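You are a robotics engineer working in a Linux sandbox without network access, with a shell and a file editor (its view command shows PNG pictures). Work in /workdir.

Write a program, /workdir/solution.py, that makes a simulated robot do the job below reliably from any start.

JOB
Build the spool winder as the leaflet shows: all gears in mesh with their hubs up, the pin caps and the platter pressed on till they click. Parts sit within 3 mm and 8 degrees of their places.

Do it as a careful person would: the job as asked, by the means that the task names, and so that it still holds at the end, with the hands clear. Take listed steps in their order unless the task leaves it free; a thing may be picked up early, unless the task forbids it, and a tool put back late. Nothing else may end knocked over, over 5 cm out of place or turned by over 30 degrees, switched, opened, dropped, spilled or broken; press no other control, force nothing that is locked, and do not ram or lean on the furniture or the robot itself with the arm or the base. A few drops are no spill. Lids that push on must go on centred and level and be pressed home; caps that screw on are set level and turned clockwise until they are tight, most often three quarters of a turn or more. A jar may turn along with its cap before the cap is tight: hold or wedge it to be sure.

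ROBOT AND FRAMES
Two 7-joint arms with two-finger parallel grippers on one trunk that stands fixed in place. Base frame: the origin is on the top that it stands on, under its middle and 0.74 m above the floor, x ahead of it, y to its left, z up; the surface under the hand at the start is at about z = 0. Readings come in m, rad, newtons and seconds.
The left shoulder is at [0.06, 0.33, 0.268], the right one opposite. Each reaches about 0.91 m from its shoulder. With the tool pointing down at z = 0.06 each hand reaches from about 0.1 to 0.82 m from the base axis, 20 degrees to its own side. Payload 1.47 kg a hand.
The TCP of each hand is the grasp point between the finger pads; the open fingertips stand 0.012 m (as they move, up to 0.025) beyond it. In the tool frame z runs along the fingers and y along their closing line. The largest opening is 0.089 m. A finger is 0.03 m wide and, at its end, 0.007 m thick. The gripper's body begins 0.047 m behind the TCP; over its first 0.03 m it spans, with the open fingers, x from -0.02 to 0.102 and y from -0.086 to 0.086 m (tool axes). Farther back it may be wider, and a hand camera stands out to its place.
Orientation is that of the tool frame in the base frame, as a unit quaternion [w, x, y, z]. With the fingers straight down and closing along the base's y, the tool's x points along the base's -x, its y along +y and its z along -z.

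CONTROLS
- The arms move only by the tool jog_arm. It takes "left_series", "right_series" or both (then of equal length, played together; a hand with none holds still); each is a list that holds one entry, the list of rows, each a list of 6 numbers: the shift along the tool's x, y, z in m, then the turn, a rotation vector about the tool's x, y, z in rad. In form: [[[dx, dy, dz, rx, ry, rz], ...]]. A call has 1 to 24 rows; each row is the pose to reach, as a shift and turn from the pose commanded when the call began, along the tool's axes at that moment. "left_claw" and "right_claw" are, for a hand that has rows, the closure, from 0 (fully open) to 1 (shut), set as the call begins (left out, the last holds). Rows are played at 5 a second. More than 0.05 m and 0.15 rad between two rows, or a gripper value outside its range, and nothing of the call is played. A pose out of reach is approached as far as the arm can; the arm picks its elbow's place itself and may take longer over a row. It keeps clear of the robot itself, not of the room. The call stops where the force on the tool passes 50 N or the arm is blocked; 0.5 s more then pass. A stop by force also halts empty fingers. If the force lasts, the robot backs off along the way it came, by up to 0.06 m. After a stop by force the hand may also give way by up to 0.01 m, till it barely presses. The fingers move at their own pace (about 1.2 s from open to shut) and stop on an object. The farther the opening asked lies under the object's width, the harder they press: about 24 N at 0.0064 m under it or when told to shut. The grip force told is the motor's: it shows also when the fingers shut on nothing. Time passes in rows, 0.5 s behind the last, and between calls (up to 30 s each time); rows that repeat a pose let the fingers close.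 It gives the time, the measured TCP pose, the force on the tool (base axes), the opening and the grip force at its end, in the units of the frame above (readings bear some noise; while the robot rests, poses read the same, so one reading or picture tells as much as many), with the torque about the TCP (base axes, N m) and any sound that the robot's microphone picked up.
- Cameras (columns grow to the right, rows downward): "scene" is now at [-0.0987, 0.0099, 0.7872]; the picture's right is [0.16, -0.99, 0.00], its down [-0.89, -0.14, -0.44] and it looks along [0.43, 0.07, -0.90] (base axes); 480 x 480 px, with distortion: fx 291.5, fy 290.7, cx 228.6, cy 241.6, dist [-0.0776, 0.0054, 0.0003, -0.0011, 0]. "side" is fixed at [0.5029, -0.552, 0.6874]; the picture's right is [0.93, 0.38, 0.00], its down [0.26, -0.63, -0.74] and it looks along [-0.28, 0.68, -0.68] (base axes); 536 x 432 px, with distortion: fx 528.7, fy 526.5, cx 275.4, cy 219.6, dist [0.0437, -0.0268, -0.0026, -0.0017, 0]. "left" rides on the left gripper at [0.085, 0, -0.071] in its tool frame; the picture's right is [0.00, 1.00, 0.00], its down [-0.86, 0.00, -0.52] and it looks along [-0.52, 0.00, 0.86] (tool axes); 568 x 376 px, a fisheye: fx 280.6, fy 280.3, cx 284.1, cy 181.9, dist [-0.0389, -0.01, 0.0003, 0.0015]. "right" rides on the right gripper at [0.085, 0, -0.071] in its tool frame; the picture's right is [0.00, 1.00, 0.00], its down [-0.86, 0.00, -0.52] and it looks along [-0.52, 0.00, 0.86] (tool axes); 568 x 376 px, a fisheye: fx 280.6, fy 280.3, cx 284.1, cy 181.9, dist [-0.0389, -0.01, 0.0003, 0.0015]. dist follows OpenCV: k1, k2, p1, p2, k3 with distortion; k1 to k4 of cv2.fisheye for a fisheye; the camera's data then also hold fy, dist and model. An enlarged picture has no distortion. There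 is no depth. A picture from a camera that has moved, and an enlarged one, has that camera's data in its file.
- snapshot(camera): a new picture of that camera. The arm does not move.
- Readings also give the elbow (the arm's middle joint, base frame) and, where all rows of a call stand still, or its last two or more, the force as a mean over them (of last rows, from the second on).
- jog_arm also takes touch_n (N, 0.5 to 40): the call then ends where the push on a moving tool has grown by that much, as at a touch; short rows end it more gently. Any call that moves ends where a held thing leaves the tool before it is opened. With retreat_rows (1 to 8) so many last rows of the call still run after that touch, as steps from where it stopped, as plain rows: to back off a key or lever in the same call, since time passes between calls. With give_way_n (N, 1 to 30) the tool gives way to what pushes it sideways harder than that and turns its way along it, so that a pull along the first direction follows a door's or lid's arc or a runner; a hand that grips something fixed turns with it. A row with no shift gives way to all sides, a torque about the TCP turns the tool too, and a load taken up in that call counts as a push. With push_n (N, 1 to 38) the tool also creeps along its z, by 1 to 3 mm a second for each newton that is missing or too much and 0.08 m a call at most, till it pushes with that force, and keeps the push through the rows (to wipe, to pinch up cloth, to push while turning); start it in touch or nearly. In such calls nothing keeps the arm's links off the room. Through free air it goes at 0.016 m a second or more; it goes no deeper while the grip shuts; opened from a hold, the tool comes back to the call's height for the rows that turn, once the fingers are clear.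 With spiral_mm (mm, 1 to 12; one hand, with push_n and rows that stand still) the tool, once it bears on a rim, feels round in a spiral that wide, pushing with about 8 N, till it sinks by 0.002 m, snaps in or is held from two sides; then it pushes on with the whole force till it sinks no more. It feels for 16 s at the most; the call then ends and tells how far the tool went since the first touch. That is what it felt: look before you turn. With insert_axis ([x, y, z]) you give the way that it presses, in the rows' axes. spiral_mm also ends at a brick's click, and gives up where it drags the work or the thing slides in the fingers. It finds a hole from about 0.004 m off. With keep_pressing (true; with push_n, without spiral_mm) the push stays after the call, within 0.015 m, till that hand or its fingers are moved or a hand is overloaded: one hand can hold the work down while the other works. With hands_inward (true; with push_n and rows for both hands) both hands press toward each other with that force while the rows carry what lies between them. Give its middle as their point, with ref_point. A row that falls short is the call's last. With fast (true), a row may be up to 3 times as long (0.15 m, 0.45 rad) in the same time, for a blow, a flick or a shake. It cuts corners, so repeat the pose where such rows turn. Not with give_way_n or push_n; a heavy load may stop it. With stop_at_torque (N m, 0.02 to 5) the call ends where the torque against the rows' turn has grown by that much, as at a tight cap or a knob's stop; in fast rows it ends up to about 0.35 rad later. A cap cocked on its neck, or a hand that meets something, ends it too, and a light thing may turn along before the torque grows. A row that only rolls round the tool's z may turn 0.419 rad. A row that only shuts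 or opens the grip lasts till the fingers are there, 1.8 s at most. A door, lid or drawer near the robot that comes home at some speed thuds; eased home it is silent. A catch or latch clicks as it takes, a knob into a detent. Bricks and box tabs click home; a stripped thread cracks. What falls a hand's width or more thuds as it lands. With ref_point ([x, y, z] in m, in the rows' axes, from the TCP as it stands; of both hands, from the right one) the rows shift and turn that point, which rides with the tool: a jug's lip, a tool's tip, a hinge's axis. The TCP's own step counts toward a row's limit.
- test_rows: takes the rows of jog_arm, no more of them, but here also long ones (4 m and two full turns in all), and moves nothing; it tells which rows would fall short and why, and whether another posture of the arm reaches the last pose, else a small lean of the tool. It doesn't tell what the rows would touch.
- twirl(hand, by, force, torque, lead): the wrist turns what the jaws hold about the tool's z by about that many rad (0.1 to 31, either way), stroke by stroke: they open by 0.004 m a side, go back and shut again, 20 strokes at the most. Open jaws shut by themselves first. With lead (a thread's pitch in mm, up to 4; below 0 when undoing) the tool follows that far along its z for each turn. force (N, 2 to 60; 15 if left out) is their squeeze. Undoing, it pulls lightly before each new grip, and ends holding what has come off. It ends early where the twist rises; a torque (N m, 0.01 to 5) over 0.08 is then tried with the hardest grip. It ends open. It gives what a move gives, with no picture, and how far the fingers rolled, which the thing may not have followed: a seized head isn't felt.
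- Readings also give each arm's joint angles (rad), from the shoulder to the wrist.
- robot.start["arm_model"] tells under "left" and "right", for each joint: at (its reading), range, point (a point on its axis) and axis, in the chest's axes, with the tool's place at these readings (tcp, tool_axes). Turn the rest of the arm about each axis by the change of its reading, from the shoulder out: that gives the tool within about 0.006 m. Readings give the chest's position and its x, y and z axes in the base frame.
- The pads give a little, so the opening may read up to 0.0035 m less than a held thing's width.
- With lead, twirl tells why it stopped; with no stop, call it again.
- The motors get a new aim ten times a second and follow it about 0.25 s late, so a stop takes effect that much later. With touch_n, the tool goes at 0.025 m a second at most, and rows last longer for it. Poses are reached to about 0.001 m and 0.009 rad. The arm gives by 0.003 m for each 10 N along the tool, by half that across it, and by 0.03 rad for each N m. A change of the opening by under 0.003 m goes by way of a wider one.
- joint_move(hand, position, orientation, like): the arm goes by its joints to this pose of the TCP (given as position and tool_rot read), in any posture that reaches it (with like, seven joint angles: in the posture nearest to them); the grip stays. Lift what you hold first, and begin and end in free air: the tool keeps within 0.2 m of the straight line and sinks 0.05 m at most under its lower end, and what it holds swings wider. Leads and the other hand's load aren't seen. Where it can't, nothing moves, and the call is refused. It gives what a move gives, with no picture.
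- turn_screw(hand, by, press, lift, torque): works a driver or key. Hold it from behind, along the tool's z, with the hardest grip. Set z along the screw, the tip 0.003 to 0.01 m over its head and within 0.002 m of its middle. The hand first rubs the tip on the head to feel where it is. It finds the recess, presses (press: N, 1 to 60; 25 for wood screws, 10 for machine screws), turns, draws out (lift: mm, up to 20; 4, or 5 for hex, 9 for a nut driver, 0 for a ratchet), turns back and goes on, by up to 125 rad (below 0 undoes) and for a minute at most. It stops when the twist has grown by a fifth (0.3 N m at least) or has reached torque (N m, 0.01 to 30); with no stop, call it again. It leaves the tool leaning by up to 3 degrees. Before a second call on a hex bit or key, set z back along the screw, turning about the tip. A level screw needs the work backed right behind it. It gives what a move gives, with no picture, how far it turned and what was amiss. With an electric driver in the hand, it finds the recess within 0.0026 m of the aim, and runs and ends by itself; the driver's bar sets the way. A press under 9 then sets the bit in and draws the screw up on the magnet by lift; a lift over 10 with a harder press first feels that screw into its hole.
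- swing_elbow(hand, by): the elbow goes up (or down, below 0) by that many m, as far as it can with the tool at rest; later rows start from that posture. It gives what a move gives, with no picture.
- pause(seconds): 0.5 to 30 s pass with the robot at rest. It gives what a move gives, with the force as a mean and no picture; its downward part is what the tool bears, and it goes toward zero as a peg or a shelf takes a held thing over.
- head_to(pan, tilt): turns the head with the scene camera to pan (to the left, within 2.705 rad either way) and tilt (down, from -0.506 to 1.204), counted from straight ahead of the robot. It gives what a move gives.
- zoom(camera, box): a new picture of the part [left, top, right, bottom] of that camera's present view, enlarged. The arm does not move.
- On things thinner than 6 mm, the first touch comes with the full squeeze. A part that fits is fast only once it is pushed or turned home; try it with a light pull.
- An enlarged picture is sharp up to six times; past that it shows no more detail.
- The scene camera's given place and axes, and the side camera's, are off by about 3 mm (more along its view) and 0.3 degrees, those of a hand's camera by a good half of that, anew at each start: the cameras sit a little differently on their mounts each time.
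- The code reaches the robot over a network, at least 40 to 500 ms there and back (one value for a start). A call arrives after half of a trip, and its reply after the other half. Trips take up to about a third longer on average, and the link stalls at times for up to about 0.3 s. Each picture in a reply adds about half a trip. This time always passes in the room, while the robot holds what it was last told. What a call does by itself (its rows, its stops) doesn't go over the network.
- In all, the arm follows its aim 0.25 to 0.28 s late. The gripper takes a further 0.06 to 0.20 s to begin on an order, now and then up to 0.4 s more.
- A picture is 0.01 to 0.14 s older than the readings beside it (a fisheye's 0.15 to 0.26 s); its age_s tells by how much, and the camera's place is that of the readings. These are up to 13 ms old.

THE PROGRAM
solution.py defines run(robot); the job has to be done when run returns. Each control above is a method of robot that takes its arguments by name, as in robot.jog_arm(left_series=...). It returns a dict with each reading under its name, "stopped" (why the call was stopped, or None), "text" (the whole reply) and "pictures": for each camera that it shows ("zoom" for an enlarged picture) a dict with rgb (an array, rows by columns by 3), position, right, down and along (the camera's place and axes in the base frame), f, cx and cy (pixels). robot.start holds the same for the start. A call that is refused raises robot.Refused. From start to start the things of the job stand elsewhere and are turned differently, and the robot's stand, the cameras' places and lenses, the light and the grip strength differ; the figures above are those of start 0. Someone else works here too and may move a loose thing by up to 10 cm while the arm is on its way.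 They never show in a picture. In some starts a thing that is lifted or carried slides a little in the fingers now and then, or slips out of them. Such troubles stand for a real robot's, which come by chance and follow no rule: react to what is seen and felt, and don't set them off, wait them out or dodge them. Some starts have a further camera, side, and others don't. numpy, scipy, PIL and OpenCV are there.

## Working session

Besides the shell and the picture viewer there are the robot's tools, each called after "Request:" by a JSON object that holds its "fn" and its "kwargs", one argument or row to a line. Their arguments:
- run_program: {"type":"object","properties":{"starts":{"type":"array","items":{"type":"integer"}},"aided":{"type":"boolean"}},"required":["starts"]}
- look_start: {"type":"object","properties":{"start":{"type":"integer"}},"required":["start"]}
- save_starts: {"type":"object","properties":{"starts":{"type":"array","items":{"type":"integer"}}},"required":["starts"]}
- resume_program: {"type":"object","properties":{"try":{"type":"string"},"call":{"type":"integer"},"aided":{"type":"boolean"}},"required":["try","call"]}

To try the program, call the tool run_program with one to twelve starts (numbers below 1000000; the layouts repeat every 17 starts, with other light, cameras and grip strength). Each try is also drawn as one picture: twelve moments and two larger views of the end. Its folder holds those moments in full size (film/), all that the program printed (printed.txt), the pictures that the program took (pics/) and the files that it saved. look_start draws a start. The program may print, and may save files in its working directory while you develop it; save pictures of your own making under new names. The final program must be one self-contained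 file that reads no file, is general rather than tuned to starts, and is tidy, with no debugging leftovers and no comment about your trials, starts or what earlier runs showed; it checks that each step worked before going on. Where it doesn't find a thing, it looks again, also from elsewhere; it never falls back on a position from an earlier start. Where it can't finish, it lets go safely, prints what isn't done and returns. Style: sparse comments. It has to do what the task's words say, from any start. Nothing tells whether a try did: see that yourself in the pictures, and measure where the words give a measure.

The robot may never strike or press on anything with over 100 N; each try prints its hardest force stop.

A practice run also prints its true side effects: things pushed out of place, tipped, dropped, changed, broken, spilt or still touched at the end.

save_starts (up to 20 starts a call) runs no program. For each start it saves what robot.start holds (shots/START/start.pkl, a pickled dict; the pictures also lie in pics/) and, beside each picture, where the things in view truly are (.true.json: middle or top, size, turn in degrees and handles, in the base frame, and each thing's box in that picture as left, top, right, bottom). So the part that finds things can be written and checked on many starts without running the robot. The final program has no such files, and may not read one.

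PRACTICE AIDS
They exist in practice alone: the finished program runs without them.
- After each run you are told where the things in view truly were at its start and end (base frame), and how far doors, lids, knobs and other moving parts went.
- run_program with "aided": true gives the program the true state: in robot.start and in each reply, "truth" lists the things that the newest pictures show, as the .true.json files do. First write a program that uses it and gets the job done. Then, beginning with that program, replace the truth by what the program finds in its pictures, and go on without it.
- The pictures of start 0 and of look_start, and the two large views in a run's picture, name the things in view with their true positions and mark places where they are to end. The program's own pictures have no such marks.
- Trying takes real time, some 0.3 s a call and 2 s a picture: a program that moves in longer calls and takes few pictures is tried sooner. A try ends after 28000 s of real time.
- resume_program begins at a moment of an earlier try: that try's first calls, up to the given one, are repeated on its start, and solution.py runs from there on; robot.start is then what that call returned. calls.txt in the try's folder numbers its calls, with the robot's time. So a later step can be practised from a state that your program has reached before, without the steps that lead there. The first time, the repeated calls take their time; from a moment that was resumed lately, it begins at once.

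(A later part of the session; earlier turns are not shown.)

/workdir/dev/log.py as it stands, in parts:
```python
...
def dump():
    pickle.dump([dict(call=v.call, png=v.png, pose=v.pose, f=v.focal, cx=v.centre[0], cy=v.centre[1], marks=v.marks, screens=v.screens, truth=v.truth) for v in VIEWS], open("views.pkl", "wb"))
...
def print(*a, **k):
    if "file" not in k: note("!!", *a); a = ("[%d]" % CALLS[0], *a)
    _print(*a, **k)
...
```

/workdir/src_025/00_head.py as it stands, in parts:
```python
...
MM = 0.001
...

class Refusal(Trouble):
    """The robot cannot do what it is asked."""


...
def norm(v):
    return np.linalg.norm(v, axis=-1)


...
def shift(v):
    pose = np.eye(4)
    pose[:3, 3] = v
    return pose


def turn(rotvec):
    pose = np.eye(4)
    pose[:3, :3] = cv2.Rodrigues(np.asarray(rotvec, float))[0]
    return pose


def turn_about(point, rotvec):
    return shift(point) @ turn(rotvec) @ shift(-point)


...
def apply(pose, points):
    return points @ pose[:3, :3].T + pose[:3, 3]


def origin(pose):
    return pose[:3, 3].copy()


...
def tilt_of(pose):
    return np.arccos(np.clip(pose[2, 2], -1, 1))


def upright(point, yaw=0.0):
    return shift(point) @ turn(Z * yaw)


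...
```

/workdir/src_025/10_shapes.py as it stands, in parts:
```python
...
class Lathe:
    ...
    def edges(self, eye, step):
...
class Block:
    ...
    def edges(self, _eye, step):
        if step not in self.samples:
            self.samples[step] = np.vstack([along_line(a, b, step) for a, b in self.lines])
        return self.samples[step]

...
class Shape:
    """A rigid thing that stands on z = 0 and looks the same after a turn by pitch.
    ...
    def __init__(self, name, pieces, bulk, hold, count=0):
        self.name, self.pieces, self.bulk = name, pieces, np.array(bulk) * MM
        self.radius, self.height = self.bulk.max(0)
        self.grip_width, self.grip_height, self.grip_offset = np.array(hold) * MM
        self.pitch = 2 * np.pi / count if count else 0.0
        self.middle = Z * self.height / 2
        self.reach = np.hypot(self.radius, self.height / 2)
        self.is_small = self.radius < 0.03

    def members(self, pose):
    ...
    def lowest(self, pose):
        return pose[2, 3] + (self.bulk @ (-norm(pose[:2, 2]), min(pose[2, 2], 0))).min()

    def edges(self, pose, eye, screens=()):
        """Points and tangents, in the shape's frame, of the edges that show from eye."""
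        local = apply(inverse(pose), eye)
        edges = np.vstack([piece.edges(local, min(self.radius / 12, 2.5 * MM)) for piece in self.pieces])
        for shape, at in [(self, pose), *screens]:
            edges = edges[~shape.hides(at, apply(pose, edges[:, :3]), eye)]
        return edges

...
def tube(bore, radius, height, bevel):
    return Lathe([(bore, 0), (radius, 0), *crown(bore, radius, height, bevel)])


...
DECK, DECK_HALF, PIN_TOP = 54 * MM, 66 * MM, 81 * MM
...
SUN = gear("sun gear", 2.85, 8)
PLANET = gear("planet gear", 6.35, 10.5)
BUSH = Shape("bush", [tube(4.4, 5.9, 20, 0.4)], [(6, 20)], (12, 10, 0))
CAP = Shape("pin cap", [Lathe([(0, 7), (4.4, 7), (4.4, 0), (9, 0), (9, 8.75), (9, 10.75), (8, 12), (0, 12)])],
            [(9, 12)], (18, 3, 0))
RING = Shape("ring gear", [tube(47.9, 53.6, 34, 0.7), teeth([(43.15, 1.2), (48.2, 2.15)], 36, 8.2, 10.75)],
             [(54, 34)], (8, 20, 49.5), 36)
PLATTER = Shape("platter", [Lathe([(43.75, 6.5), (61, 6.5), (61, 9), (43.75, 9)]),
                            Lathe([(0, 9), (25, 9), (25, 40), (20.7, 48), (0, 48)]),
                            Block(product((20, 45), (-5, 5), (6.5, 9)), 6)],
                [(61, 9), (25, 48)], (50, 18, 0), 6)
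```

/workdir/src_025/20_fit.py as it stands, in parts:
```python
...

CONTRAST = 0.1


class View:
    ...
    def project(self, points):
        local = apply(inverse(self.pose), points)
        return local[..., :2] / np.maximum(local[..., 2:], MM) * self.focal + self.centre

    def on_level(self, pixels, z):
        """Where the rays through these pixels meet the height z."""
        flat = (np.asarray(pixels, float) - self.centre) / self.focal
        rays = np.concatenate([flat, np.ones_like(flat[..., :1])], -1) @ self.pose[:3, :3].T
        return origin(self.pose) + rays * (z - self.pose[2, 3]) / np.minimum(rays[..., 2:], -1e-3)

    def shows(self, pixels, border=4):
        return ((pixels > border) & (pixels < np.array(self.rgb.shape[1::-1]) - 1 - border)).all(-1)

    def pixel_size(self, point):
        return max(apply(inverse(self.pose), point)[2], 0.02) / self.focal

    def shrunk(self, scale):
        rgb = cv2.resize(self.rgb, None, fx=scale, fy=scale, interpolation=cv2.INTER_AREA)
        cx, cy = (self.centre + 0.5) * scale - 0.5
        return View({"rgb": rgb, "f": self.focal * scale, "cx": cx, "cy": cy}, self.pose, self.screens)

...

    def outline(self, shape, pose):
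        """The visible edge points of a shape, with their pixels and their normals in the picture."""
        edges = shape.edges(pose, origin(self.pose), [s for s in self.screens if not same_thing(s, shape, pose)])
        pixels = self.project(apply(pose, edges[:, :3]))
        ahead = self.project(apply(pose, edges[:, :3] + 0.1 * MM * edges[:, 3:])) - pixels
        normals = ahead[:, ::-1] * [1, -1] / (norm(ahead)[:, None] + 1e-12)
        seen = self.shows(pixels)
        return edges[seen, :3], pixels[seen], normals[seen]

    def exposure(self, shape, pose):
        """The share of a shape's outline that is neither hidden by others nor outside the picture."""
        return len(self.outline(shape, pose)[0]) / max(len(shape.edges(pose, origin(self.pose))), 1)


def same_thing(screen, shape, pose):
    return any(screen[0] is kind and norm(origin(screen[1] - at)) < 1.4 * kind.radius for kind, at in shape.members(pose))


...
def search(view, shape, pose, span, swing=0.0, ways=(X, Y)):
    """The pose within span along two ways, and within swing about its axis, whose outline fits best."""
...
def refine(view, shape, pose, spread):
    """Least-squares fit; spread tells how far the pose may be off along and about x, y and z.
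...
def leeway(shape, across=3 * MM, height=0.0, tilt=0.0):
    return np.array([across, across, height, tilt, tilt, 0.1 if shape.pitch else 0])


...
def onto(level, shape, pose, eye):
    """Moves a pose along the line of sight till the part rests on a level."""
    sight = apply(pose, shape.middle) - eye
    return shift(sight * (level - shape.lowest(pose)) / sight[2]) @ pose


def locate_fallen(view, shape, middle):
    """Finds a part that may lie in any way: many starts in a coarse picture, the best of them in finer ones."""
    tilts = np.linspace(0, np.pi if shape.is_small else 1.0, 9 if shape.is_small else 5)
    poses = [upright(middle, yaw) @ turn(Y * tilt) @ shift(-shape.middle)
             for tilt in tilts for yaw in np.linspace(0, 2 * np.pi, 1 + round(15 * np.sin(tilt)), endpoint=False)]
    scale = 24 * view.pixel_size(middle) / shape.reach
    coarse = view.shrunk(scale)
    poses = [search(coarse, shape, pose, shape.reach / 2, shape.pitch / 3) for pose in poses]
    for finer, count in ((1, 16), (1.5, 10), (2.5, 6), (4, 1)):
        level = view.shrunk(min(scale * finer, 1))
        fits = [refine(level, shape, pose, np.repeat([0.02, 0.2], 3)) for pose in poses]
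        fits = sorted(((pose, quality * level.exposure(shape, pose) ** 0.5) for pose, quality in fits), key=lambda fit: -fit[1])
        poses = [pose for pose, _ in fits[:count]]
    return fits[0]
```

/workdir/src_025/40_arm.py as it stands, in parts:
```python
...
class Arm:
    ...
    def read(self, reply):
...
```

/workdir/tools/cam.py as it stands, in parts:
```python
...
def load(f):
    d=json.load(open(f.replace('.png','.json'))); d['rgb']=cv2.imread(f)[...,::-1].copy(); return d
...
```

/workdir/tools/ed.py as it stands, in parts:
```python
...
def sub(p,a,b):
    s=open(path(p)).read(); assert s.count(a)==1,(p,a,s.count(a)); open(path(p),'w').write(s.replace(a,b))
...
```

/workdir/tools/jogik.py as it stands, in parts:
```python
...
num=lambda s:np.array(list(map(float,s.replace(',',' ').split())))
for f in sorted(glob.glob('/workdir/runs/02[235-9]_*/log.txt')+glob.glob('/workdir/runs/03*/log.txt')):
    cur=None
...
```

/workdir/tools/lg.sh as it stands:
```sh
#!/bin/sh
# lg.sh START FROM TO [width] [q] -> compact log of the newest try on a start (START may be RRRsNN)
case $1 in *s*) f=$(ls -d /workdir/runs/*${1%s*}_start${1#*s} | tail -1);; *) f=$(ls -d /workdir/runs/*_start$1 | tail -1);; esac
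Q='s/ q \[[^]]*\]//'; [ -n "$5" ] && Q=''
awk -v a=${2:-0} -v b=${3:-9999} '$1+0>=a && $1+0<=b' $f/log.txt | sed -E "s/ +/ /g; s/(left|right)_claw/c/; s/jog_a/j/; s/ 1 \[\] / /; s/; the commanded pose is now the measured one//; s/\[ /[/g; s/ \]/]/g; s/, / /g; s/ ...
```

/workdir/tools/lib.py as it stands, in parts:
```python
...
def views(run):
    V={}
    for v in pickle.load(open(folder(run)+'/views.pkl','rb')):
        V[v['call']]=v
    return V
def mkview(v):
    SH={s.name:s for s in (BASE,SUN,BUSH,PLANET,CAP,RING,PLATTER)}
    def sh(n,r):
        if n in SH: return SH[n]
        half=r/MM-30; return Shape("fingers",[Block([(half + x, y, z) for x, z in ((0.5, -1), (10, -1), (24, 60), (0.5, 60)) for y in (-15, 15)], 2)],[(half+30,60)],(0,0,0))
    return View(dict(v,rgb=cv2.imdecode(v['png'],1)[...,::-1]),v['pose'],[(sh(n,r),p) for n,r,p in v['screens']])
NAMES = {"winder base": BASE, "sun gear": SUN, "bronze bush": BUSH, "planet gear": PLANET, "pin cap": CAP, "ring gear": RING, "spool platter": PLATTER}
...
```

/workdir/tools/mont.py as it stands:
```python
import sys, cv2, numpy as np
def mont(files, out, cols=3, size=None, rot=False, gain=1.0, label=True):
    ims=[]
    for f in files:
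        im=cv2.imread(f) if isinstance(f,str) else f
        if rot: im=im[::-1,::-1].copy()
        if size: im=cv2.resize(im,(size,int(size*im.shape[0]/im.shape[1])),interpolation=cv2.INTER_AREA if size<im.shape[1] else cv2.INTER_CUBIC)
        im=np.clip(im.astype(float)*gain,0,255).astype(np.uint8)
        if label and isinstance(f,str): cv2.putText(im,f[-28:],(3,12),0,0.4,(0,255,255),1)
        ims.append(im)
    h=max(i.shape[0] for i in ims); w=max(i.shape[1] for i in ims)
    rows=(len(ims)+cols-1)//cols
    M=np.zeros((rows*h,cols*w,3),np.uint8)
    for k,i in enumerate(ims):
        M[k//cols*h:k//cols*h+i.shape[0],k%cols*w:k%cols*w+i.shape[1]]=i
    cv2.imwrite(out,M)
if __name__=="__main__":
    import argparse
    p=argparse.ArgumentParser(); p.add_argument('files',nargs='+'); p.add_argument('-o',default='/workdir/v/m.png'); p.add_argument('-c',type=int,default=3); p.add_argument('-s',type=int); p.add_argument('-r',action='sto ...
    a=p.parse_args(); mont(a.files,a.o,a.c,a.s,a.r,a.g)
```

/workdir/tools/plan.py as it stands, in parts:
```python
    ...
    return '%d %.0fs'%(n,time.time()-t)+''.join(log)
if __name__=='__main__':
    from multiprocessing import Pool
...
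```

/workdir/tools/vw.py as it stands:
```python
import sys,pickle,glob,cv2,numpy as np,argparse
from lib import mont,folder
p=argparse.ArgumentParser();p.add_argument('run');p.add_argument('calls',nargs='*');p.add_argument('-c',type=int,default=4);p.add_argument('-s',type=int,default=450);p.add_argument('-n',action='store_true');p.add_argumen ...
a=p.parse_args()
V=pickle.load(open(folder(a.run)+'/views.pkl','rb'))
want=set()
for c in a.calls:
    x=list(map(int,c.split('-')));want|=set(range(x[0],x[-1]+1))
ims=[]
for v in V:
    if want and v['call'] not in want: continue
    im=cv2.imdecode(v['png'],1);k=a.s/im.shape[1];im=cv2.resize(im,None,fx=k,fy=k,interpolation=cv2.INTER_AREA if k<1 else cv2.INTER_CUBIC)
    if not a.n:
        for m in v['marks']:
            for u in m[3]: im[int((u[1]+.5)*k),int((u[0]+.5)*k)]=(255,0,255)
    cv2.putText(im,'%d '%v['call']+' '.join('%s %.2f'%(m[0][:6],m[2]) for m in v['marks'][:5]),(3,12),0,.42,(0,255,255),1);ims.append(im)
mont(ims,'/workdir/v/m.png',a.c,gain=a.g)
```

View /workdir/v/m.png

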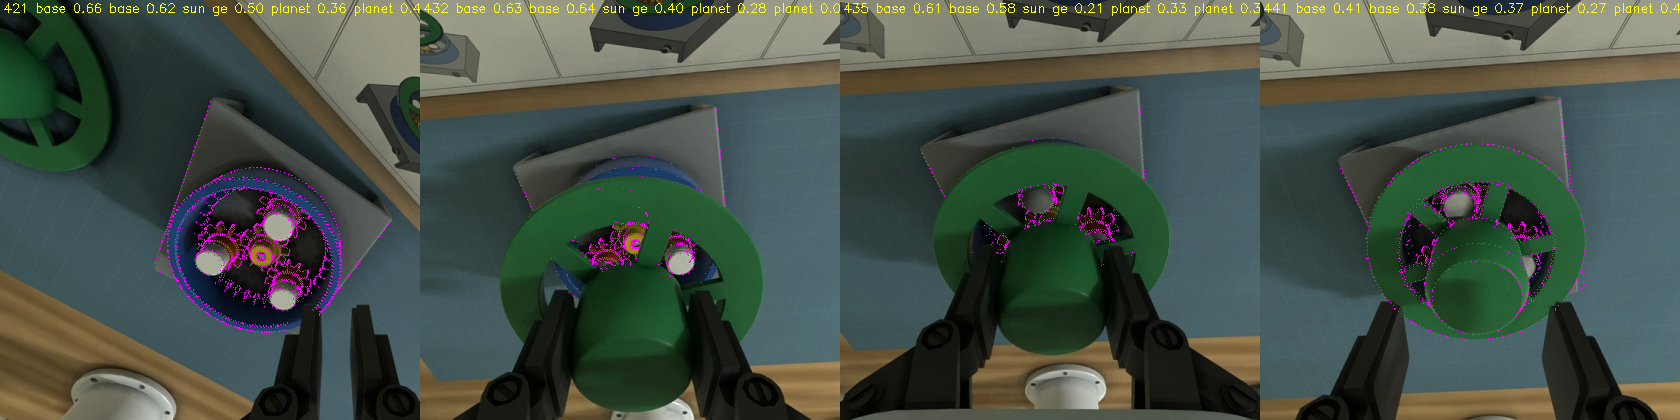

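```bash
cd /workdir; cd tools && cat > inhand.py <<'E'
from lib import *
import re
from multiprocessing import Pool
SH={s.name:s for s in (SUN,BUSH,PLANET,CAP,RING,PLATTER)}
def cases(d):
    calls=[];prev=''
    for l in open(d+'/log.txt'):
        if ' grasp ' in l and "claw': 1.0" not in prev: calls.append(int(l.split()[0]))
        if 'jog_a' in l or ' joint ' in l: prev=l
    V={v['call']:v for v in pickle.load(open(d+'/views.pkl','rb'))}
    for c in sorted(set(calls)|{c for c in (229,289) if d.endswith('025_start60')}):
        v=V[c];S=v['screens'];k=[i for i,s in enumerate(S) if s[0]=='fingers']
        L=[(S[i+1],S[i]) for i in k if i+1<len(S) and S[i+1][0]!='fingers']
        if L: yield c,v,SH[L[0][0][0]],L[0][0][2],L[0][1][2]
def one(d):
    out=[]
    for c,v,shape,before,fing in cases(d):
        T=[t for t in v['truth'] or [] if NAMES.get(t['name']) is shape and norm(np.array(t['centre'])-origin(before))<.04]
        if not T: continue
        view=mkview(v);ax=fing[:3,0]
        a=refine(view,shape,before,leeway(shape,tilt=.02))
        b=refine(view,shape,search(view,shape,before,7*MM,shape.pitch/4),leeway(shape,tilt=.02))
        best=max(a,b,key=lambda f:f[1])
        f=refine(view,shape,best[0],leeway(shape,3*MM,3*MM,.1))
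        g=max((refine(view,shape,turn_about(apply(best[0],shape.middle),ax*t)@best[0],leeway(shape,3*MM,3*MM,.1)) for t in (-.12,.12)),key=lambda f:f[1])
        out.append((d[-11:].replace('_start','s'),c,shape.name,T[0]['tilt'],T[0]['centre'][2],[(q,np.degrees(tilt_of(p)),apply(p,shape.middle)[2],norm(origin(p-before))) for p,q in (a,b,f,g)]))
    return out
if __name__=='__main__':
    R=sum(Pool(2).map(one,sorted(glob.glob('/workdir/runs/025_*')+glob.glob('/workdir/runs/023_*'))),[])
    pickle.dump(R,open('/workdir/v/inhand.pkl','wb'))
E
time python3 inhand.py; python3 - <<'E'
import pickle,numpy as np
R=pickle.load(open('/workdir/v/inhand.pkl','rb'));print(len(R))
for r in R:
    F=r[5]
    if r[3]>=3 or F[0][0]>F[1][0]+.05 or F[3][0]>F[2][0]+.03: print(r[0][-6:],r[1],r[2][:5],'t',r[3],' | '.join('%.2f t%.1f dz%.1f m%.1f'%(q,t,(z-r[4])*1e3,m*1e3) for q,t,z,m in F))
for n in set(r[2] for r in R):
    A=np.array([[r[5][2][0]-max(r[5][0][0],r[5][1][0]),(r[5][2][2]-r[5][0][2])*1e3,r[5][2][1],(r[5][0][2]-r[4])*1e3] for r in R if r[2]==n and r[5][1][3]<.0007 and r[3]<2])
    print(n,len(A),np.percentile(A,(5,50,95),axis=0).T.round(2).tolist())
E
```

```text
543
023s68 249 plane t 4 0.35 t0.8 dz-0.8 m0.4 | 0.38 t0.7 dz-0.8 m0.7 | 0.40 t2.1 dz-0.8 m1.0 | 0.40 t7.3 dz-1.3 m1.3
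023s70 249 pin c t 1 0.46 t0.1 dz0.6 m0.2 | 0.25 t0.3 dz0.6 m1.4 | 0.55 t0.5 dz-0.4 m1.2 | 0.36 t6.6 dz-0.0 m1.1
023s76 61 sun g t 3 0.14 t0.1 dz-1.3 m0.3 | 0.44 t0.4 dz-1.3 m3.8 | 0.46 t1.7 dz-1.1 m3.9 | 0.37 t5.5 dz-1.8 m3.1
025s57 245 pin c t 0 0.40 t0.1 dz0.2 m0.2 | 0.32 t0.6 dz0.2 m0.6 | 0.48 t0.4 dz-0.6 m1.1 | 0.40 t6.1 dz-0.1 m0.7
025s60 229 pin c t 1 0.40 t0.3 dz0.4 m0.1 | 0.09 t0.2 dz0.4 m6.0 | 0.49 t1.2 dz-0.7 m1.4 | 0.35 t8.9 dz-0.1 m0.5
025s60 289 pin c t 0 0.34 t0.3 dz0.1 m0.1 | 0.09 t0.3 dz0.1 m6.7 | 0.35 t0.8 dz0.3 m0.4 | 0.36 t6.3 dz0.8 m0.7
025s60 308 pin c t 0 0.43 t0.1 dz-0.1 m0.2 | 0.28 t0.2 dz-0.1 m1.1 | 0.52 t0.2 dz-0.9 m0.9 | 0.34 t9.2 dz0.9 m2.3
025s64 163 bush t 180 0.55 t0.8 dz0.0 m0.1 | 0.60 t0.7 dz0.0 m0.5 | 0.65 t1.1 dz-0.7 m1.4 | 0.38 t6.3 dz0.3 m0.9
025s64 166 bush t 180 0.58 t0.4 dz-0.0 m0.2 | 0.58 t0.4 dz-0.0 m0.2 | 0.59 t0.2 dz-0.6 m0.8 | 0.45 t8.7 dz-1.8 m1.8
025s70 63 bush t 5 0.30 t0.1 dz-0.7 m0.1 | 0.49 t0.1 dz-0.7 m0.6 | 0.49 t0.2 dz-1.1 m0.5 | 0.34 t7.3 dz-2.0 m2.4
025s70 69 bush t 5 0.38 t0.4 dz-1.1 m0.2 | 0.50 t0.2 dz-1.1 m0.5 | 0.51 t0.3 dz-1.5 m1.0 | 0.39 t7.4 dz-2.3 m3.2
025s70 78 bush t 5 0.48 t0.3 dz-0.8 m0.1 | 0.48 t0.2 dz-0.8 m0.2 | 0.51 t0.5 dz-1.8 m1.4 | 0.47 t7.5 dz-2.2 m3.0
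025s70 81 bush t 5 0.46 t0.3 dz-0.8 m0.2 | 0.47 t0.3 dz-0.8 m0.2 | 0.49 t0.2 dz-1.5 m1.1 | 0.38 t7.3 dz-2.2 m3.0
025s70 319 pin c t 1 0.45 t0.1 dz-0.2 m0.1 | 0.26 t0.5 dz-0.2 m1.0 | 0.53 t0.5 dz-1.2 m1.3 | 0.36 t8.8 dz-0.7 m0.5
025s70 365 platt t 0 0.36 t1.0 dz-0.3 m0.6 | 0.36 t1.1 dz-0.3 m0.6 | 0.41 t0.6 dz-1.8 m1.6 | 0.47 t1.3 dz-3.3 m3.0
025s81 393 ring  t 1 0.24 t1.1 dz5.1 m2.1 | 0.27 t0.2 dz5.1 m6.1 | 0.28 t1.0 dz4.0 m5.1 | 0.32 t4.8 dz4.4 m5.6
025s81 402 ring  t 3 0.37 t1.1 dz2.9 m0.9 | 0.37 t1.1 dz2.9 m0.9 | 0.47 t3.6 dz-0.0 m4.7 | 0.31 t4.3 dz1.1 m3.9
025s86 253 pin c t 1 0.46 t0.4 dz0.6 m0.0 | 0.39 t0.9 dz0.6 m0.5 | 0.47 t0.7 dz0.5 m0.2 | 0.37 t8.5 dz1.1 m0.8
planet gear 138 [[-0.0, 0.01, 0.03], [-0.7, -0.32, 0.1], [0.11, 0.35, 0.86], [-0.78, -0.2, 0.41]]
pin cap 109 [[0.01, 0.06, 0.12], [-1.25, -0.82, -0.32], [0.16, 0.49, 1.04], [-0.88, -0.3, 0.4]]
bush 108 [[-0.0, 0.02, 0.09], [-1.52, -0.58, 0.39], [0.18, 0.59, 1.35], [-0.75, 0.0, 0.5]]
platter 26 [[0.01, 0.04, 0.06], [-1.18, -0.72, -0.33], [0.24, 0.47, 0.99], [-0.81, -0.1, 0.55]]
ring gear 29 [[-0.0, 0.0, 0.02], [-0.82, -0.25, 0.08], [0.05, 0.29, 0.8], [-0.47, 0.18, 0.61]]
sun gear 27 [[0.0, 0.02, 0.06], [-1.21, 0.13, 0.89], [0.16, 0.56, 1.36], [-0.57, 0.1, 0.47]]
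real	3m57.547s
user	7m42.281s
sys	0m3.193s
```

```bash
cd /workdir/tools && python3 vw.py 25s73 375 378 469 567 760 952 -c 6 -s 270 && cp ../v/m.png ../v/a.png && python3 vw.py 25s86 307 474 555 559 636 562 -c 6 -s 270 && cp ../v/m.png ../v/b.png && python3 vw.py 25s81 245 251 253 309 313 291 -c 6 -s 270 && python3 - <<E
import cv2,numpy as np
I=[cv2.imread('/workdir/v/%s.png'%n) for n in 'abm'];w=max(i.shape[1] for i in I)
cv2.imwrite('/workdir/v/m.png',np.vstack([np.pad(i,((0,0),(0,w-i.shape[1]),(0,0))) for i in I]))
E
./lg.sh 81 245 258 150 | grep -v "== found"; cat fallen.py
```

```text
 245 332 fallen pin cap [425.73 21.28 16.57] t89 q0.69 True TRUE [430. 26. 9.] y-144.0 t90 z-0.002
 245 332 == approach right 9.4 (420.5 28.4 39.1 y-53.7 t134.2) [0.68 0.82 0.81 1.47 -1.05 1.8 2.59]
 246 346 joint l -> [367.7 -58.1 782.7] F [-0.1 -0.8 0.1] w 0.0269 0.0 
 247 348 joint r -> [448.5 -220.4 473.5] F [0.3 0.4 0.5] w 0.0229 0.1 
 248 349 joint r -> [454.3 -219.4 463.] F [0.6 -0.4 -0.3] w 0.0229 0.2 
 249 351 joint r -> [484.2 -120. 378.] F [0.6 0.9 0.2] w 0.0229 0.0 
 250 352 joint r -> [453. 0. 256.1] F [0.4 0.5 -0.3] w 0.0229 0.0 
 251 354 joint r -> [365.1 103.8 130.2] F [0.0 -0.6 -1.0] w 0.0229 0.1 
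 252 354 fit pin cap (431.9 22.6 16.5 y38.8 t89.2) q0.40
 253 357 j r 8 [-2.4 -5.73 109.58] {c: 0.66} -> [415.5 45.5 52.4] F [0.5 0.1 0.2] w 0.0295 0.0 
 254 357 fit pin cap (433.3 20.7 16.5 y38.8 t89.2) q0.38
 255 359 j r 6 [1.66 -0.07 20.52] {touch_n: 5} -> [424.2 33.1 39.1] F [0.4 -0.1 0.9] w 0.0295 0.1 
 256 360 j r 1 [0. 0. 0.] {c: 1.0} -> [424.3 33.2 39.6] F [0.5 -1.6 1.4] w 0.0155 28.1 
 257 361 j r 6 [14.35 0. -13.93] -> [423.4 34.5 45.5] F [0.1 -0.6 1.8] w 0.0 22.6 stopped in row 3 (right hand): the held thing left the tool 
 257 361 !! pin cap: the pin cap slipped out of the fingers
 258 362 j r 1 [0. 0. 0.] {c: 0.74} -> [423.3 34.6 45.6] F [1.1 0.1 1.3] w 0.0228 0.1 
import os; os.environ['OMP_NUM_THREADS']='1'
from lib import *
cv2.setNumThreads(1)
def one(a):
    run,c=a;v=views(run)[c];w=mkview(v);rng=np.random.default_rng(c)
    t=min([t for t in v['truth'] if t['name'] in NAMES and t['name']!='winder base'],key=lambda t:norm(w.project(np.array(t['centre']))-284))
    sh=NAMES[t['name']];c0=np.array(t['centre']);t0=time.time()
    m=w.on_level(w.project(c0+rng.uniform(-.3,.3,3)*sh.reach),(DECK+.01 if c0[2]>.05 else 0)+sh.height/2)
    p,q=locate_fallen(w,sh,m)
    print(c,sh.name,'true tilt',t['tilt'],'fit %.0f q%.2f'%(np.degrees(tilt_of(p)),q),'err',(apply(p,sh.middle)-c0)*1e3,'low %.1f'%(sh.lowest(p)*1e3),'%.0fs'%(time.time()-t0))
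    im=cv2.imdecode(v['png'],1)
    for u in w.outline(sh,p)[1]: im[int(u[1]+.5),int(u[0]+.5)]=(255,0,255)
    return im[134:434,134:434]
if __name__=='__main__':
    from multiprocessing import Pool
    mont(Pool(2).map(one,[(sys.argv[1],int(c)) for c in sys.argv[2:]]),'/workdir/v/m.png',7)
```

View /workdir/v/m.png

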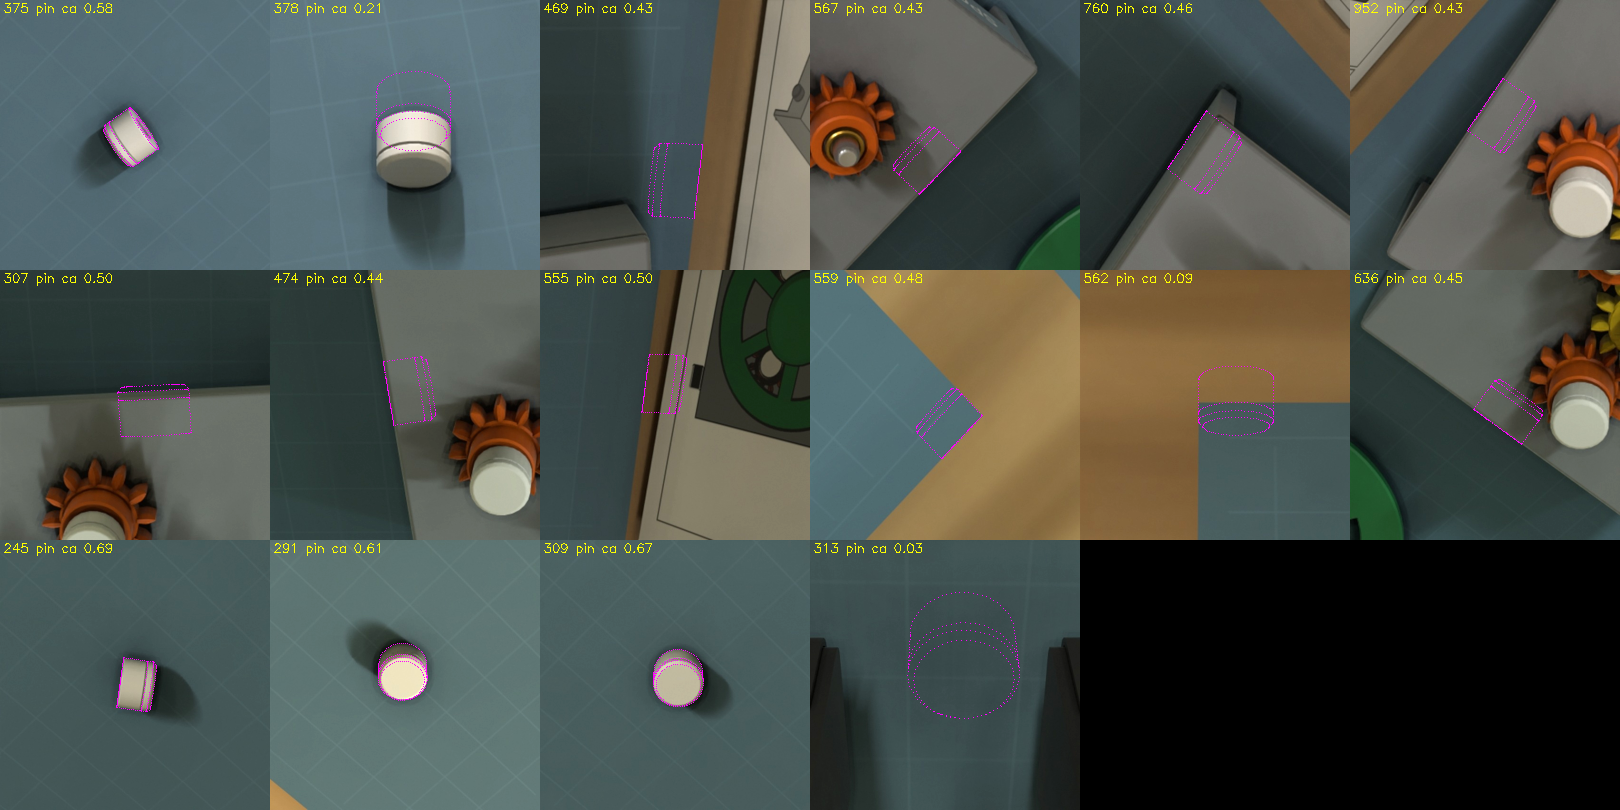

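```bash
cd /workdir/tools && cat ed.py && python3 - <<'E'
from ed import *
sub('00','''class Refusal(Trouble):''','''class Bump(Trouble):
    """An arm met something."""


class Missing(Trouble):
    """A thing is nowhere to be seen."""


class Refusal(Trouble):''')
sub('10','''BUSH = Shape("bush", [tube(4.4, 5.9, 20, 0.4)], [(6, 20)], (12, 10, 0))''','''BUSH = Shape("bush", [tube(4.4, 5.9, 20, 0.4)], [(6, 20)], (12, 10, 0))''')
sub('20','''        seen = self.shows(pixels)
''','''        seen = np.flatnonzero(self.shows(pixels))
        if tilt_of(pose) > 0.2:  # rims that show edge-on fall on one line, which is to count once
            cells = np.round(pixels[seen] * self.pixel_size(origin(pose)) / shape.step)
            seen = seen[np.unique(cells @ (1, 1j), return_index=True)[1]]
''')
sub('10','''        self.is_small = self.radius < 0.03
''','''        self.step = min(self.radius / 12, 2.5 * MM)
        self.is_small = self.radius < 0.03
''')
sub('10','piece.edges(local, min(self.radius / 12, 2.5 * MM))','piece.edges(local, self.step)')
sub('20','CONTRAST = 0.1\n','''CONTRAST = 0.1
RESTS = np.radians([0, 88, 125, 180])  # the tilts at which a small part comes to rest
''')
s=open('../src/20_fit.py').read();i=s.index('def locate_fallen')
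s=s[:i]+'''def freedom(propped):
    return np.repeat([0.02, 0.2], 3) if propped else np.array([0.02, 0.02, MM, 0.01, 0.01, 0.2])


def locate_fallen(view, shape, middle, propped):
    """Finds a part that rests on the table on any side, or is propped up in any way.

    Many starts are tried in a coarse picture, the best of them in finer ones.
    """
    tilts = np.linspace(0, np.pi, 9) if propped else RESTS
    poses = [upright(middle, yaw) @ turn(Y * tilt) @ shift(-shape.middle)
             for tilt in (tilts if shape.is_small else np.unique(tilts[::2] / 3 * propped))
             for yaw in np.linspace(0, 2 * np.pi, 1 + round(15 * np.sin(tilt)), endpoint=False)]
    poses = [pose if propped else onto(0, shape, pose, origin(view.pose)) for pose in poses]
    for finer, span, count in ((1, 0.5, 16), (1.5, 0, 10), (2.5, 0.1, 6), (4, 0, 1)):
        level = view.shrunk(min(24 * finer * view.pixel_size(middle) / shape.reach, 1))
        poses = [search(level, shape, pose, span * shape.reach, shape.pitch / 3) if span else pose for pose in poses]
        fits = [refine(level, shape, pose, freedom(propped)) for pose in poses]
        fits = sorted(((pose, quality * level.exposure(shape, pose) ** 0.5) for pose, quality in fits), key=lambda fit: -fit[1])
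        poses = [pose for pose, _ in fits[:count]]
    return fits[0]


'''
open('../src/20_fit.py','w').write(s)
sub('20','''        return len(self.outline(shape, pose)[0]) / max(len(shape.edges(pose, origin(self.pose))), 1)
''','''        eye = origin(self.pose)
        seen = self.shows(self.project(apply(pose, shape.edges(pose, eye, self.screens_of(shape, pose))[:, :3])))
        return seen.sum() / max(len(shape.edges(pose, eye)), 1)
''')
sub('20','''    def outline(self, shape, pose):''','''    def screens_of(self, shape, pose):
        return [screen for screen in self.screens if not same_thing(screen, shape, pose)]

    def outline(self, shape, pose):''')
sub('20','[s for s in self.screens if not same_thing(s, shape, pose)])','self.screens_of(shape, pose))')
E
cat > fallen2.py <<'E'
import os; os.environ['OMP_NUM_THREADS']='1'
from lib import *
import re
cv2.setNumThreads(1)
SH={s.name:s for s in (SUN,BUSH,PLANET,CAP,RING,PLATTER)}
def cases(d):
    if '024' in d: return [(c,None) for c in {'87':range(221,242)}.get(d[-2:],[])]
    return sorted({(int(m[1]),m[2]) for m in re.finditer(r'(?m)^ *(\d+) +\d+ +fallen ([a-z ]+) \[',open(d+'/log.txt').read())})
def one(d):
    C=cases(d)
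    if not C: return []
    V={v['call']:v for v in pickle.load(open(d+'/views.pkl','rb'))};out=[];nf=0
    for c,name in C:
        if c not in V: continue
        v=V[c];w=mkview(v);mid=np.array(w.rgb.shape[1::-1])/2
        T=[t for t in v['truth'] if t['name'] in NAMES and t['name']!='winder base' and name in (None,NAMES[t['name']].name) and norm(w.project(np.array(t['centre']))-mid)<70]
        if name is None and not T: continue
        t=min(T,key=lambda t:norm(w.project(np.array(t['centre']))-mid)) if T else None
        nf+=t is None
        if t is None and nf>7: continue
        sh=SH[name] if name else NAMES[t['name']];t0=time.time();s=''
        for prop,z in ((0,0),(1,0),(1,DECK+.01)):
            p,q=locate_fallen(w,sh,w.on_level(mid,z+sh.height/2),prop)
            s+=' | t%3.0f q%.2f z%4.1f'%(np.degrees(tilt_of(p)),q,sh.lowest(p)*1e3)+(' e%4.1f'%(norm(apply(p,sh.middle)-t['centre'])*1e3) if t else '')
        out.append('%s %d %s %s%s %.0fs'%(d[-10:].replace('_start','s'),c,sh.name[:5],'T%3d z%2.0f'%(t['tilt'],t['centre'][2]*1e3) if t else 'none',s,time.time()-t0))
    return out
if __name__=='__main__':
    from multiprocessing import Pool
    for o in Pool(2).imap(one,sorted(sum((glob.glob('/workdir/runs/%03d_*'%int(r)) for r in sys.argv[1:]),[]))):
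        for l in o: print(l,flush=True)
E
time timeout 570 python3 fallen2.py 24 25
```

```text
import glob
def path(p): return glob.glob('/workdir/src/%s*.py'%p)[0] if p[0].isdigit() else '/workdir/'+p
def sub(p,a,b):
    s=open(path(p)).read(); assert s.count(a)==1,(p,a,s.count(a)); open(path(p),'w').write(s.replace(a,b))
def between(p,a,b,new):
    s=open(path(p)).read(); i=s.index(a); j=s.index(b,i+1) if b else len(s); open(path(p),'w').write(s[:i]+new+s[j:])
24s87 221 plane T180 z10 | t180 q0.47 z-0.1 e 1.8 | t179 q0.51 z-1.6 e 2.6 | t 19 q0.18 z68.0 e85.1 32s
24s87 224 plane T  0 z10 | t  0 q0.35 z 0.1 e 2.1 | t 31 q0.39 z-34.7 e35.9 | t 26 q0.32 z33.6 e44.4 33s
24s87 225 plane T  0 z10 | t  0 q0.49 z 0.2 e 2.4 | t  1 q0.51 z 2.0 e 2.4 | t 24 q0.21 z51.5 e63.5 34s
24s87 227 bush T 90 z 6 | t 88 q0.52 z 0.0 e 1.2 | t 93 q0.55 z 1.9 e 3.2 | t 82 q0.50 z63.9 e73.2 15s
24s87 228 bush T 90 z 6 | t 88 q0.58 z-0.5 e 1.4 | t 90 q0.65 z-6.8 e 7.5 | t 82 q0.48 z56.6 e66.0 11s
24s87 231 plane T 21 z78 | t  0 q0.00 z 0.0 e105.3 | t  0 q0.00 z 0.0 e105.3 | t117 q0.25 z60.3 e16.8 35s
24s87 232 plane T 21 z78 | t  0 q0.00 z 0.0 e85.2 | t  0 q0.00 z 0.0 e85.2 | t 21 q0.49 z61.4 e 2.9 37s
24s87 234 pin c T180 z 6 | t180 q0.75 z-0.1 e 2.3 | t180 q0.74 z-2.1 e 3.2 | t171 q0.66 z16.5 e21.3 12s
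24s87 235 pin c T180 z 6 | t180 q0.80 z-0.3 e 2.1 | t179 q0.79 z-1.9 e 2.9 | t 32 q0.48 z46.5 e57.9 9s
24s87 237 pin c T180 z60 | t  0 q0.00 z 0.0 e76.8 | t  0 q0.00 z 0.0 e76.8 | t 56 q0.55 z46.9 e 7.2 13s
24s87 238 pin c T180 z60 | t  0 q0.00 z 0.0 e64.6 | t  0 q0.00 z 0.0 e64.6 | t180 q0.70 z51.4 e 3.4 10s
24s87 240 pin c T180 z 6 | t180 q0.74 z-0.1 e 2.2 | t152 q0.80 z-28.2 e29.8 | t 28 q0.58 z55.0 e67.7 13s
24s87 241 pin c T180 z 6 | t180 q0.78 z-0.3 e 1.9 | t179 q0.79 z-2.0 e 2.8 | t 32 q0.49 z45.3 e56.5 10s
25s56 58 sun g T  0 z10 | t  0 q0.46 z 0.0 e 2.8 | t  1 q0.45 z 1.4 e 3.1 | t 85 q0.23 z52.7 e60.8 30s
25s56 61 sun g T  0 z10 | t  0 q0.44 z-0.0 e 3.4 | t  1 q0.44 z 1.0 e 3.5 | t 86 q0.22 z49.2 e57.2 29s
25s60 240 pin c T  0 z 6 | t  0 q0.63 z-0.3 e 3.0 | t  1 q0.64 z-1.4 e 3.6 | t 17 q0.44 z34.7 e39.7 9s
25s60 259 pin c T  0 z 6 | t  0 q0.66 z-0.3 e 2.5 | t  1 q0.66 z-1.2 e 3.1 | t 19 q0.39 z51.3 e58.3 9s
25s60 298 pin c T  0 z 6 | t  0 q0.62 z-0.4 e 2.6 | t  1 q0.62 z-1.5 e 3.4 | t 22 q0.42 z51.1 e58.1 9s
25s64 57 sun g T  0 z10 | t  0 q0.49 z-0.4 e 0.9 | t  1 q0.51 z-2.3 e 2.5 | t113 q0.17 z52.8 e62.6 30s
25s64 113 bush T 90 z 6 | t 88 q0.59 z-0.5 e 1.5 | t 84 q0.71 z-7.7 e 6.8 | t 85 q0.47 z37.9 e40.1 10s
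25s64 143 bush none | t  0 q0.00 z 0.0 | t  0 q0.00 z 0.0 | t  0 q0.00 z64.0 12s
25s64 144 bush none | t  0 q0.00 z 0.0 | t  0 q0.00 z 0.0 | t  0 q0.00 z64.0 12s
25s64 145 bush none | t 88 q0.12 z-0.0 | t 79 q0.28 z 3.0 | t 90 q0.57 z64.5 12s
25s70 240 pin c none | t  0 q0.00 z 0.0 | t  0 q0.00 z-0.0 | t  0 q0.00 z64.0 10s
25s70 241 pin c T180 z 6 | t180 q0.68 z-0.1 e 2.5 | t177 q0.77 z-5.1 e 4.9 | t169 q0.42 z18.1 e22.5 9s
25s70 260 pin c T  0 z 6 | t  0 q0.66 z-0.3 e 2.3 | t  0 q0.66 z-2.1 e 3.7 | t 19 q0.40 z53.4 e60.2 11s
25s73 73 bush none | t 88 q0.27 z-0.0 | t 72 q0.38 z47.9 | t 73 q0.38 z63.5 9s
25s73 74 bush T  0 z10 | t179 q0.75 z-0.4 e 2.6 | t179 q0.75 z-1.6 e 2.6 | t  1 q0.62 z 1.5 e 3.4 9s
25s73 107 bush T  0 z10 | t180 q0.58 z 0.1 e 2.6 | t179 q0.59 z-1.6 e 2.0 | t 10 q0.36 z56.9 e76.7 12s
25s73 292 pin c T 85 z 9 | t 87 q0.64 z-0.2 e 2.1 | t 85 q0.78 z-3.5 e 3.2 | t 89 q0.44 z40.1 e44.0 9s
25s73 313 pin c T  0 z 6 | t  0 q0.67 z-0.3 e 2.0 | t  0 q0.66 z-0.8 e 1.9 | t 14 q0.44 z44.0 e50.6 9s
25s73 352 pin c T180 z 6 | t180 q0.74 z-0.3 e 1.6 | t180 q0.74 z-1.0 e 1.6 | t 15 q0.43 z49.0 e56.8 11s
25s73 375 pin c T 85 z 9 | t 88 q0.55 z-0.1 e 1.9 | t 85 q0.64 z-1.7 e 1.7 | t 69 q0.42 z43.4 e49.5 12s
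25s73 466 pin c none | t  0 q0.00 z 0.0 | t  0 q0.00 z 0.0 | t 92 q0.16 z56.1 14s
25s73 467 pin c none | t  0 q0.00 z 0.0 | t  0 q0.00 z 0.0 | t 76 q0.53 z74.0 15s
25s73 468 pin c none | t  0 q0.00 z 0.0 | t  0 q0.00 z 0.0 | t 78 q0.35 z89.8 13s
25s73 469 pin c none | t 88 q0.10 z-0.0 | t103 q0.20 z-2.7 | t103 q0.23 z83.0 11s
25s73 566 pin c none | t  0 q0.00 z 0.0 | t  0 q0.00 z 0.0 | t 94 q0.14 z61.4 14s
25s73 567 pin c none | t  0 q0.00 z 0.0 | t  0 q0.00 z 0.0 | t117 q0.24 z58.7 14s
25s77 197 pin c T 90 z 9 | t 88 q0.62 z-0.2 e 1.6 | t 91 q0.74 z-1.3 e 1.5 | t 87 q0.33 z62.3 e68.5 13s
25s77 218 pin c T  0 z 6 | t  0 q0.65 z-0.3 e 2.5 | t  1 q0.65 z-1.8 e 2.9 | t 22 q0.44 z50.7 e58.9 11s
25s77 243 pin c none | t  0 q0.00 z 0.0 | t  0 q0.00 z 0.0 | t  0 q0.00 z64.0 14s
25s77 244 pin c T 90 z 9 | t 88 q0.66 z-0.1 e 1.0 | t 89 q0.66 z-0.9 e 1.3 | t116 q0.39 z29.1 e33.4 11s
25s77 261 pin c T  0 z 6 | t  0 q0.70 z-0.3 e 0.7 | t  0 q0.70 z-1.5 e 1.7 | t 22 q0.44 z50.6 e58.2 10s
25s81 244 pin c none | t125 q0.27 z-0.0 | t127 q0.37 z-8.5 | t 69 q0.24 z56.3 13s
25s81 245 pin c T 90 z 9 | t 88 q0.67 z 0.2 e 3.1 | t 89 q0.77 z 7.2 e 9.5 | t 94 q0.47 z34.7 e40.4 11s
25s81 267 pin c T 90 z 9 | t 88 q0.64 z-0.1 e 1.6 | t 89 q0.63 z 0.1 e 1.7 | t 91 q0.33 z63.2 e68.3 11s
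25s81 291 pin c T  0 z 6 | t  0 q0.69 z-0.4 e 2.7 | t  6 q0.61 z-3.7 e 4.2 | t 22 q0.43 z51.8 e59.5 10s
25s81 309 pin c T  0 z 6 | t  0 q0.68 z-0.3 e 2.9 | t  0 q0.68 z-0.9 e 2.8 | t 36 q0.44 z35.9 e44.4 10s
25s86 307 pin c none | t  0 q0.00 z 0.0 | t  0 q0.00 z 0.0 | t105 q0.46 z81.9 13s
25s86 393 pin c none | t  0 q0.00 z-0.0 | t  0 q0.00 z 0.0 | t105 q0.48 z81.4 12s
25s86 474 pin c none | t  0 q0.00 z 0.0 | t 45 q0.05 z-4.2 | t 79 q0.27 z54.5 13s
25s86 546 pin c none | t 88 q0.04 z-0.0 | t 71 q0.05 z-4.5 | t 96 q0.39 z44.3 13s
25s86 547 pin c none | t 88 q0.04 z 0.0 | t113 q0.04 z-4.7 | t 97 q0.40 z52.0 12s
25s86 548 pin c none | t  0 q0.00 z 0.0 | t  0 q0.00 z 0.0 | t 95 q0.15 z63.9 13s
25s86 549 pin c none | t  0 q0.00 z 0.0 | t  0 q0.00 z 0.0 | t 82 q0.26 z60.7 12s
real	7m14.082s
user	13m2.321s
sys	0m4.715s
```

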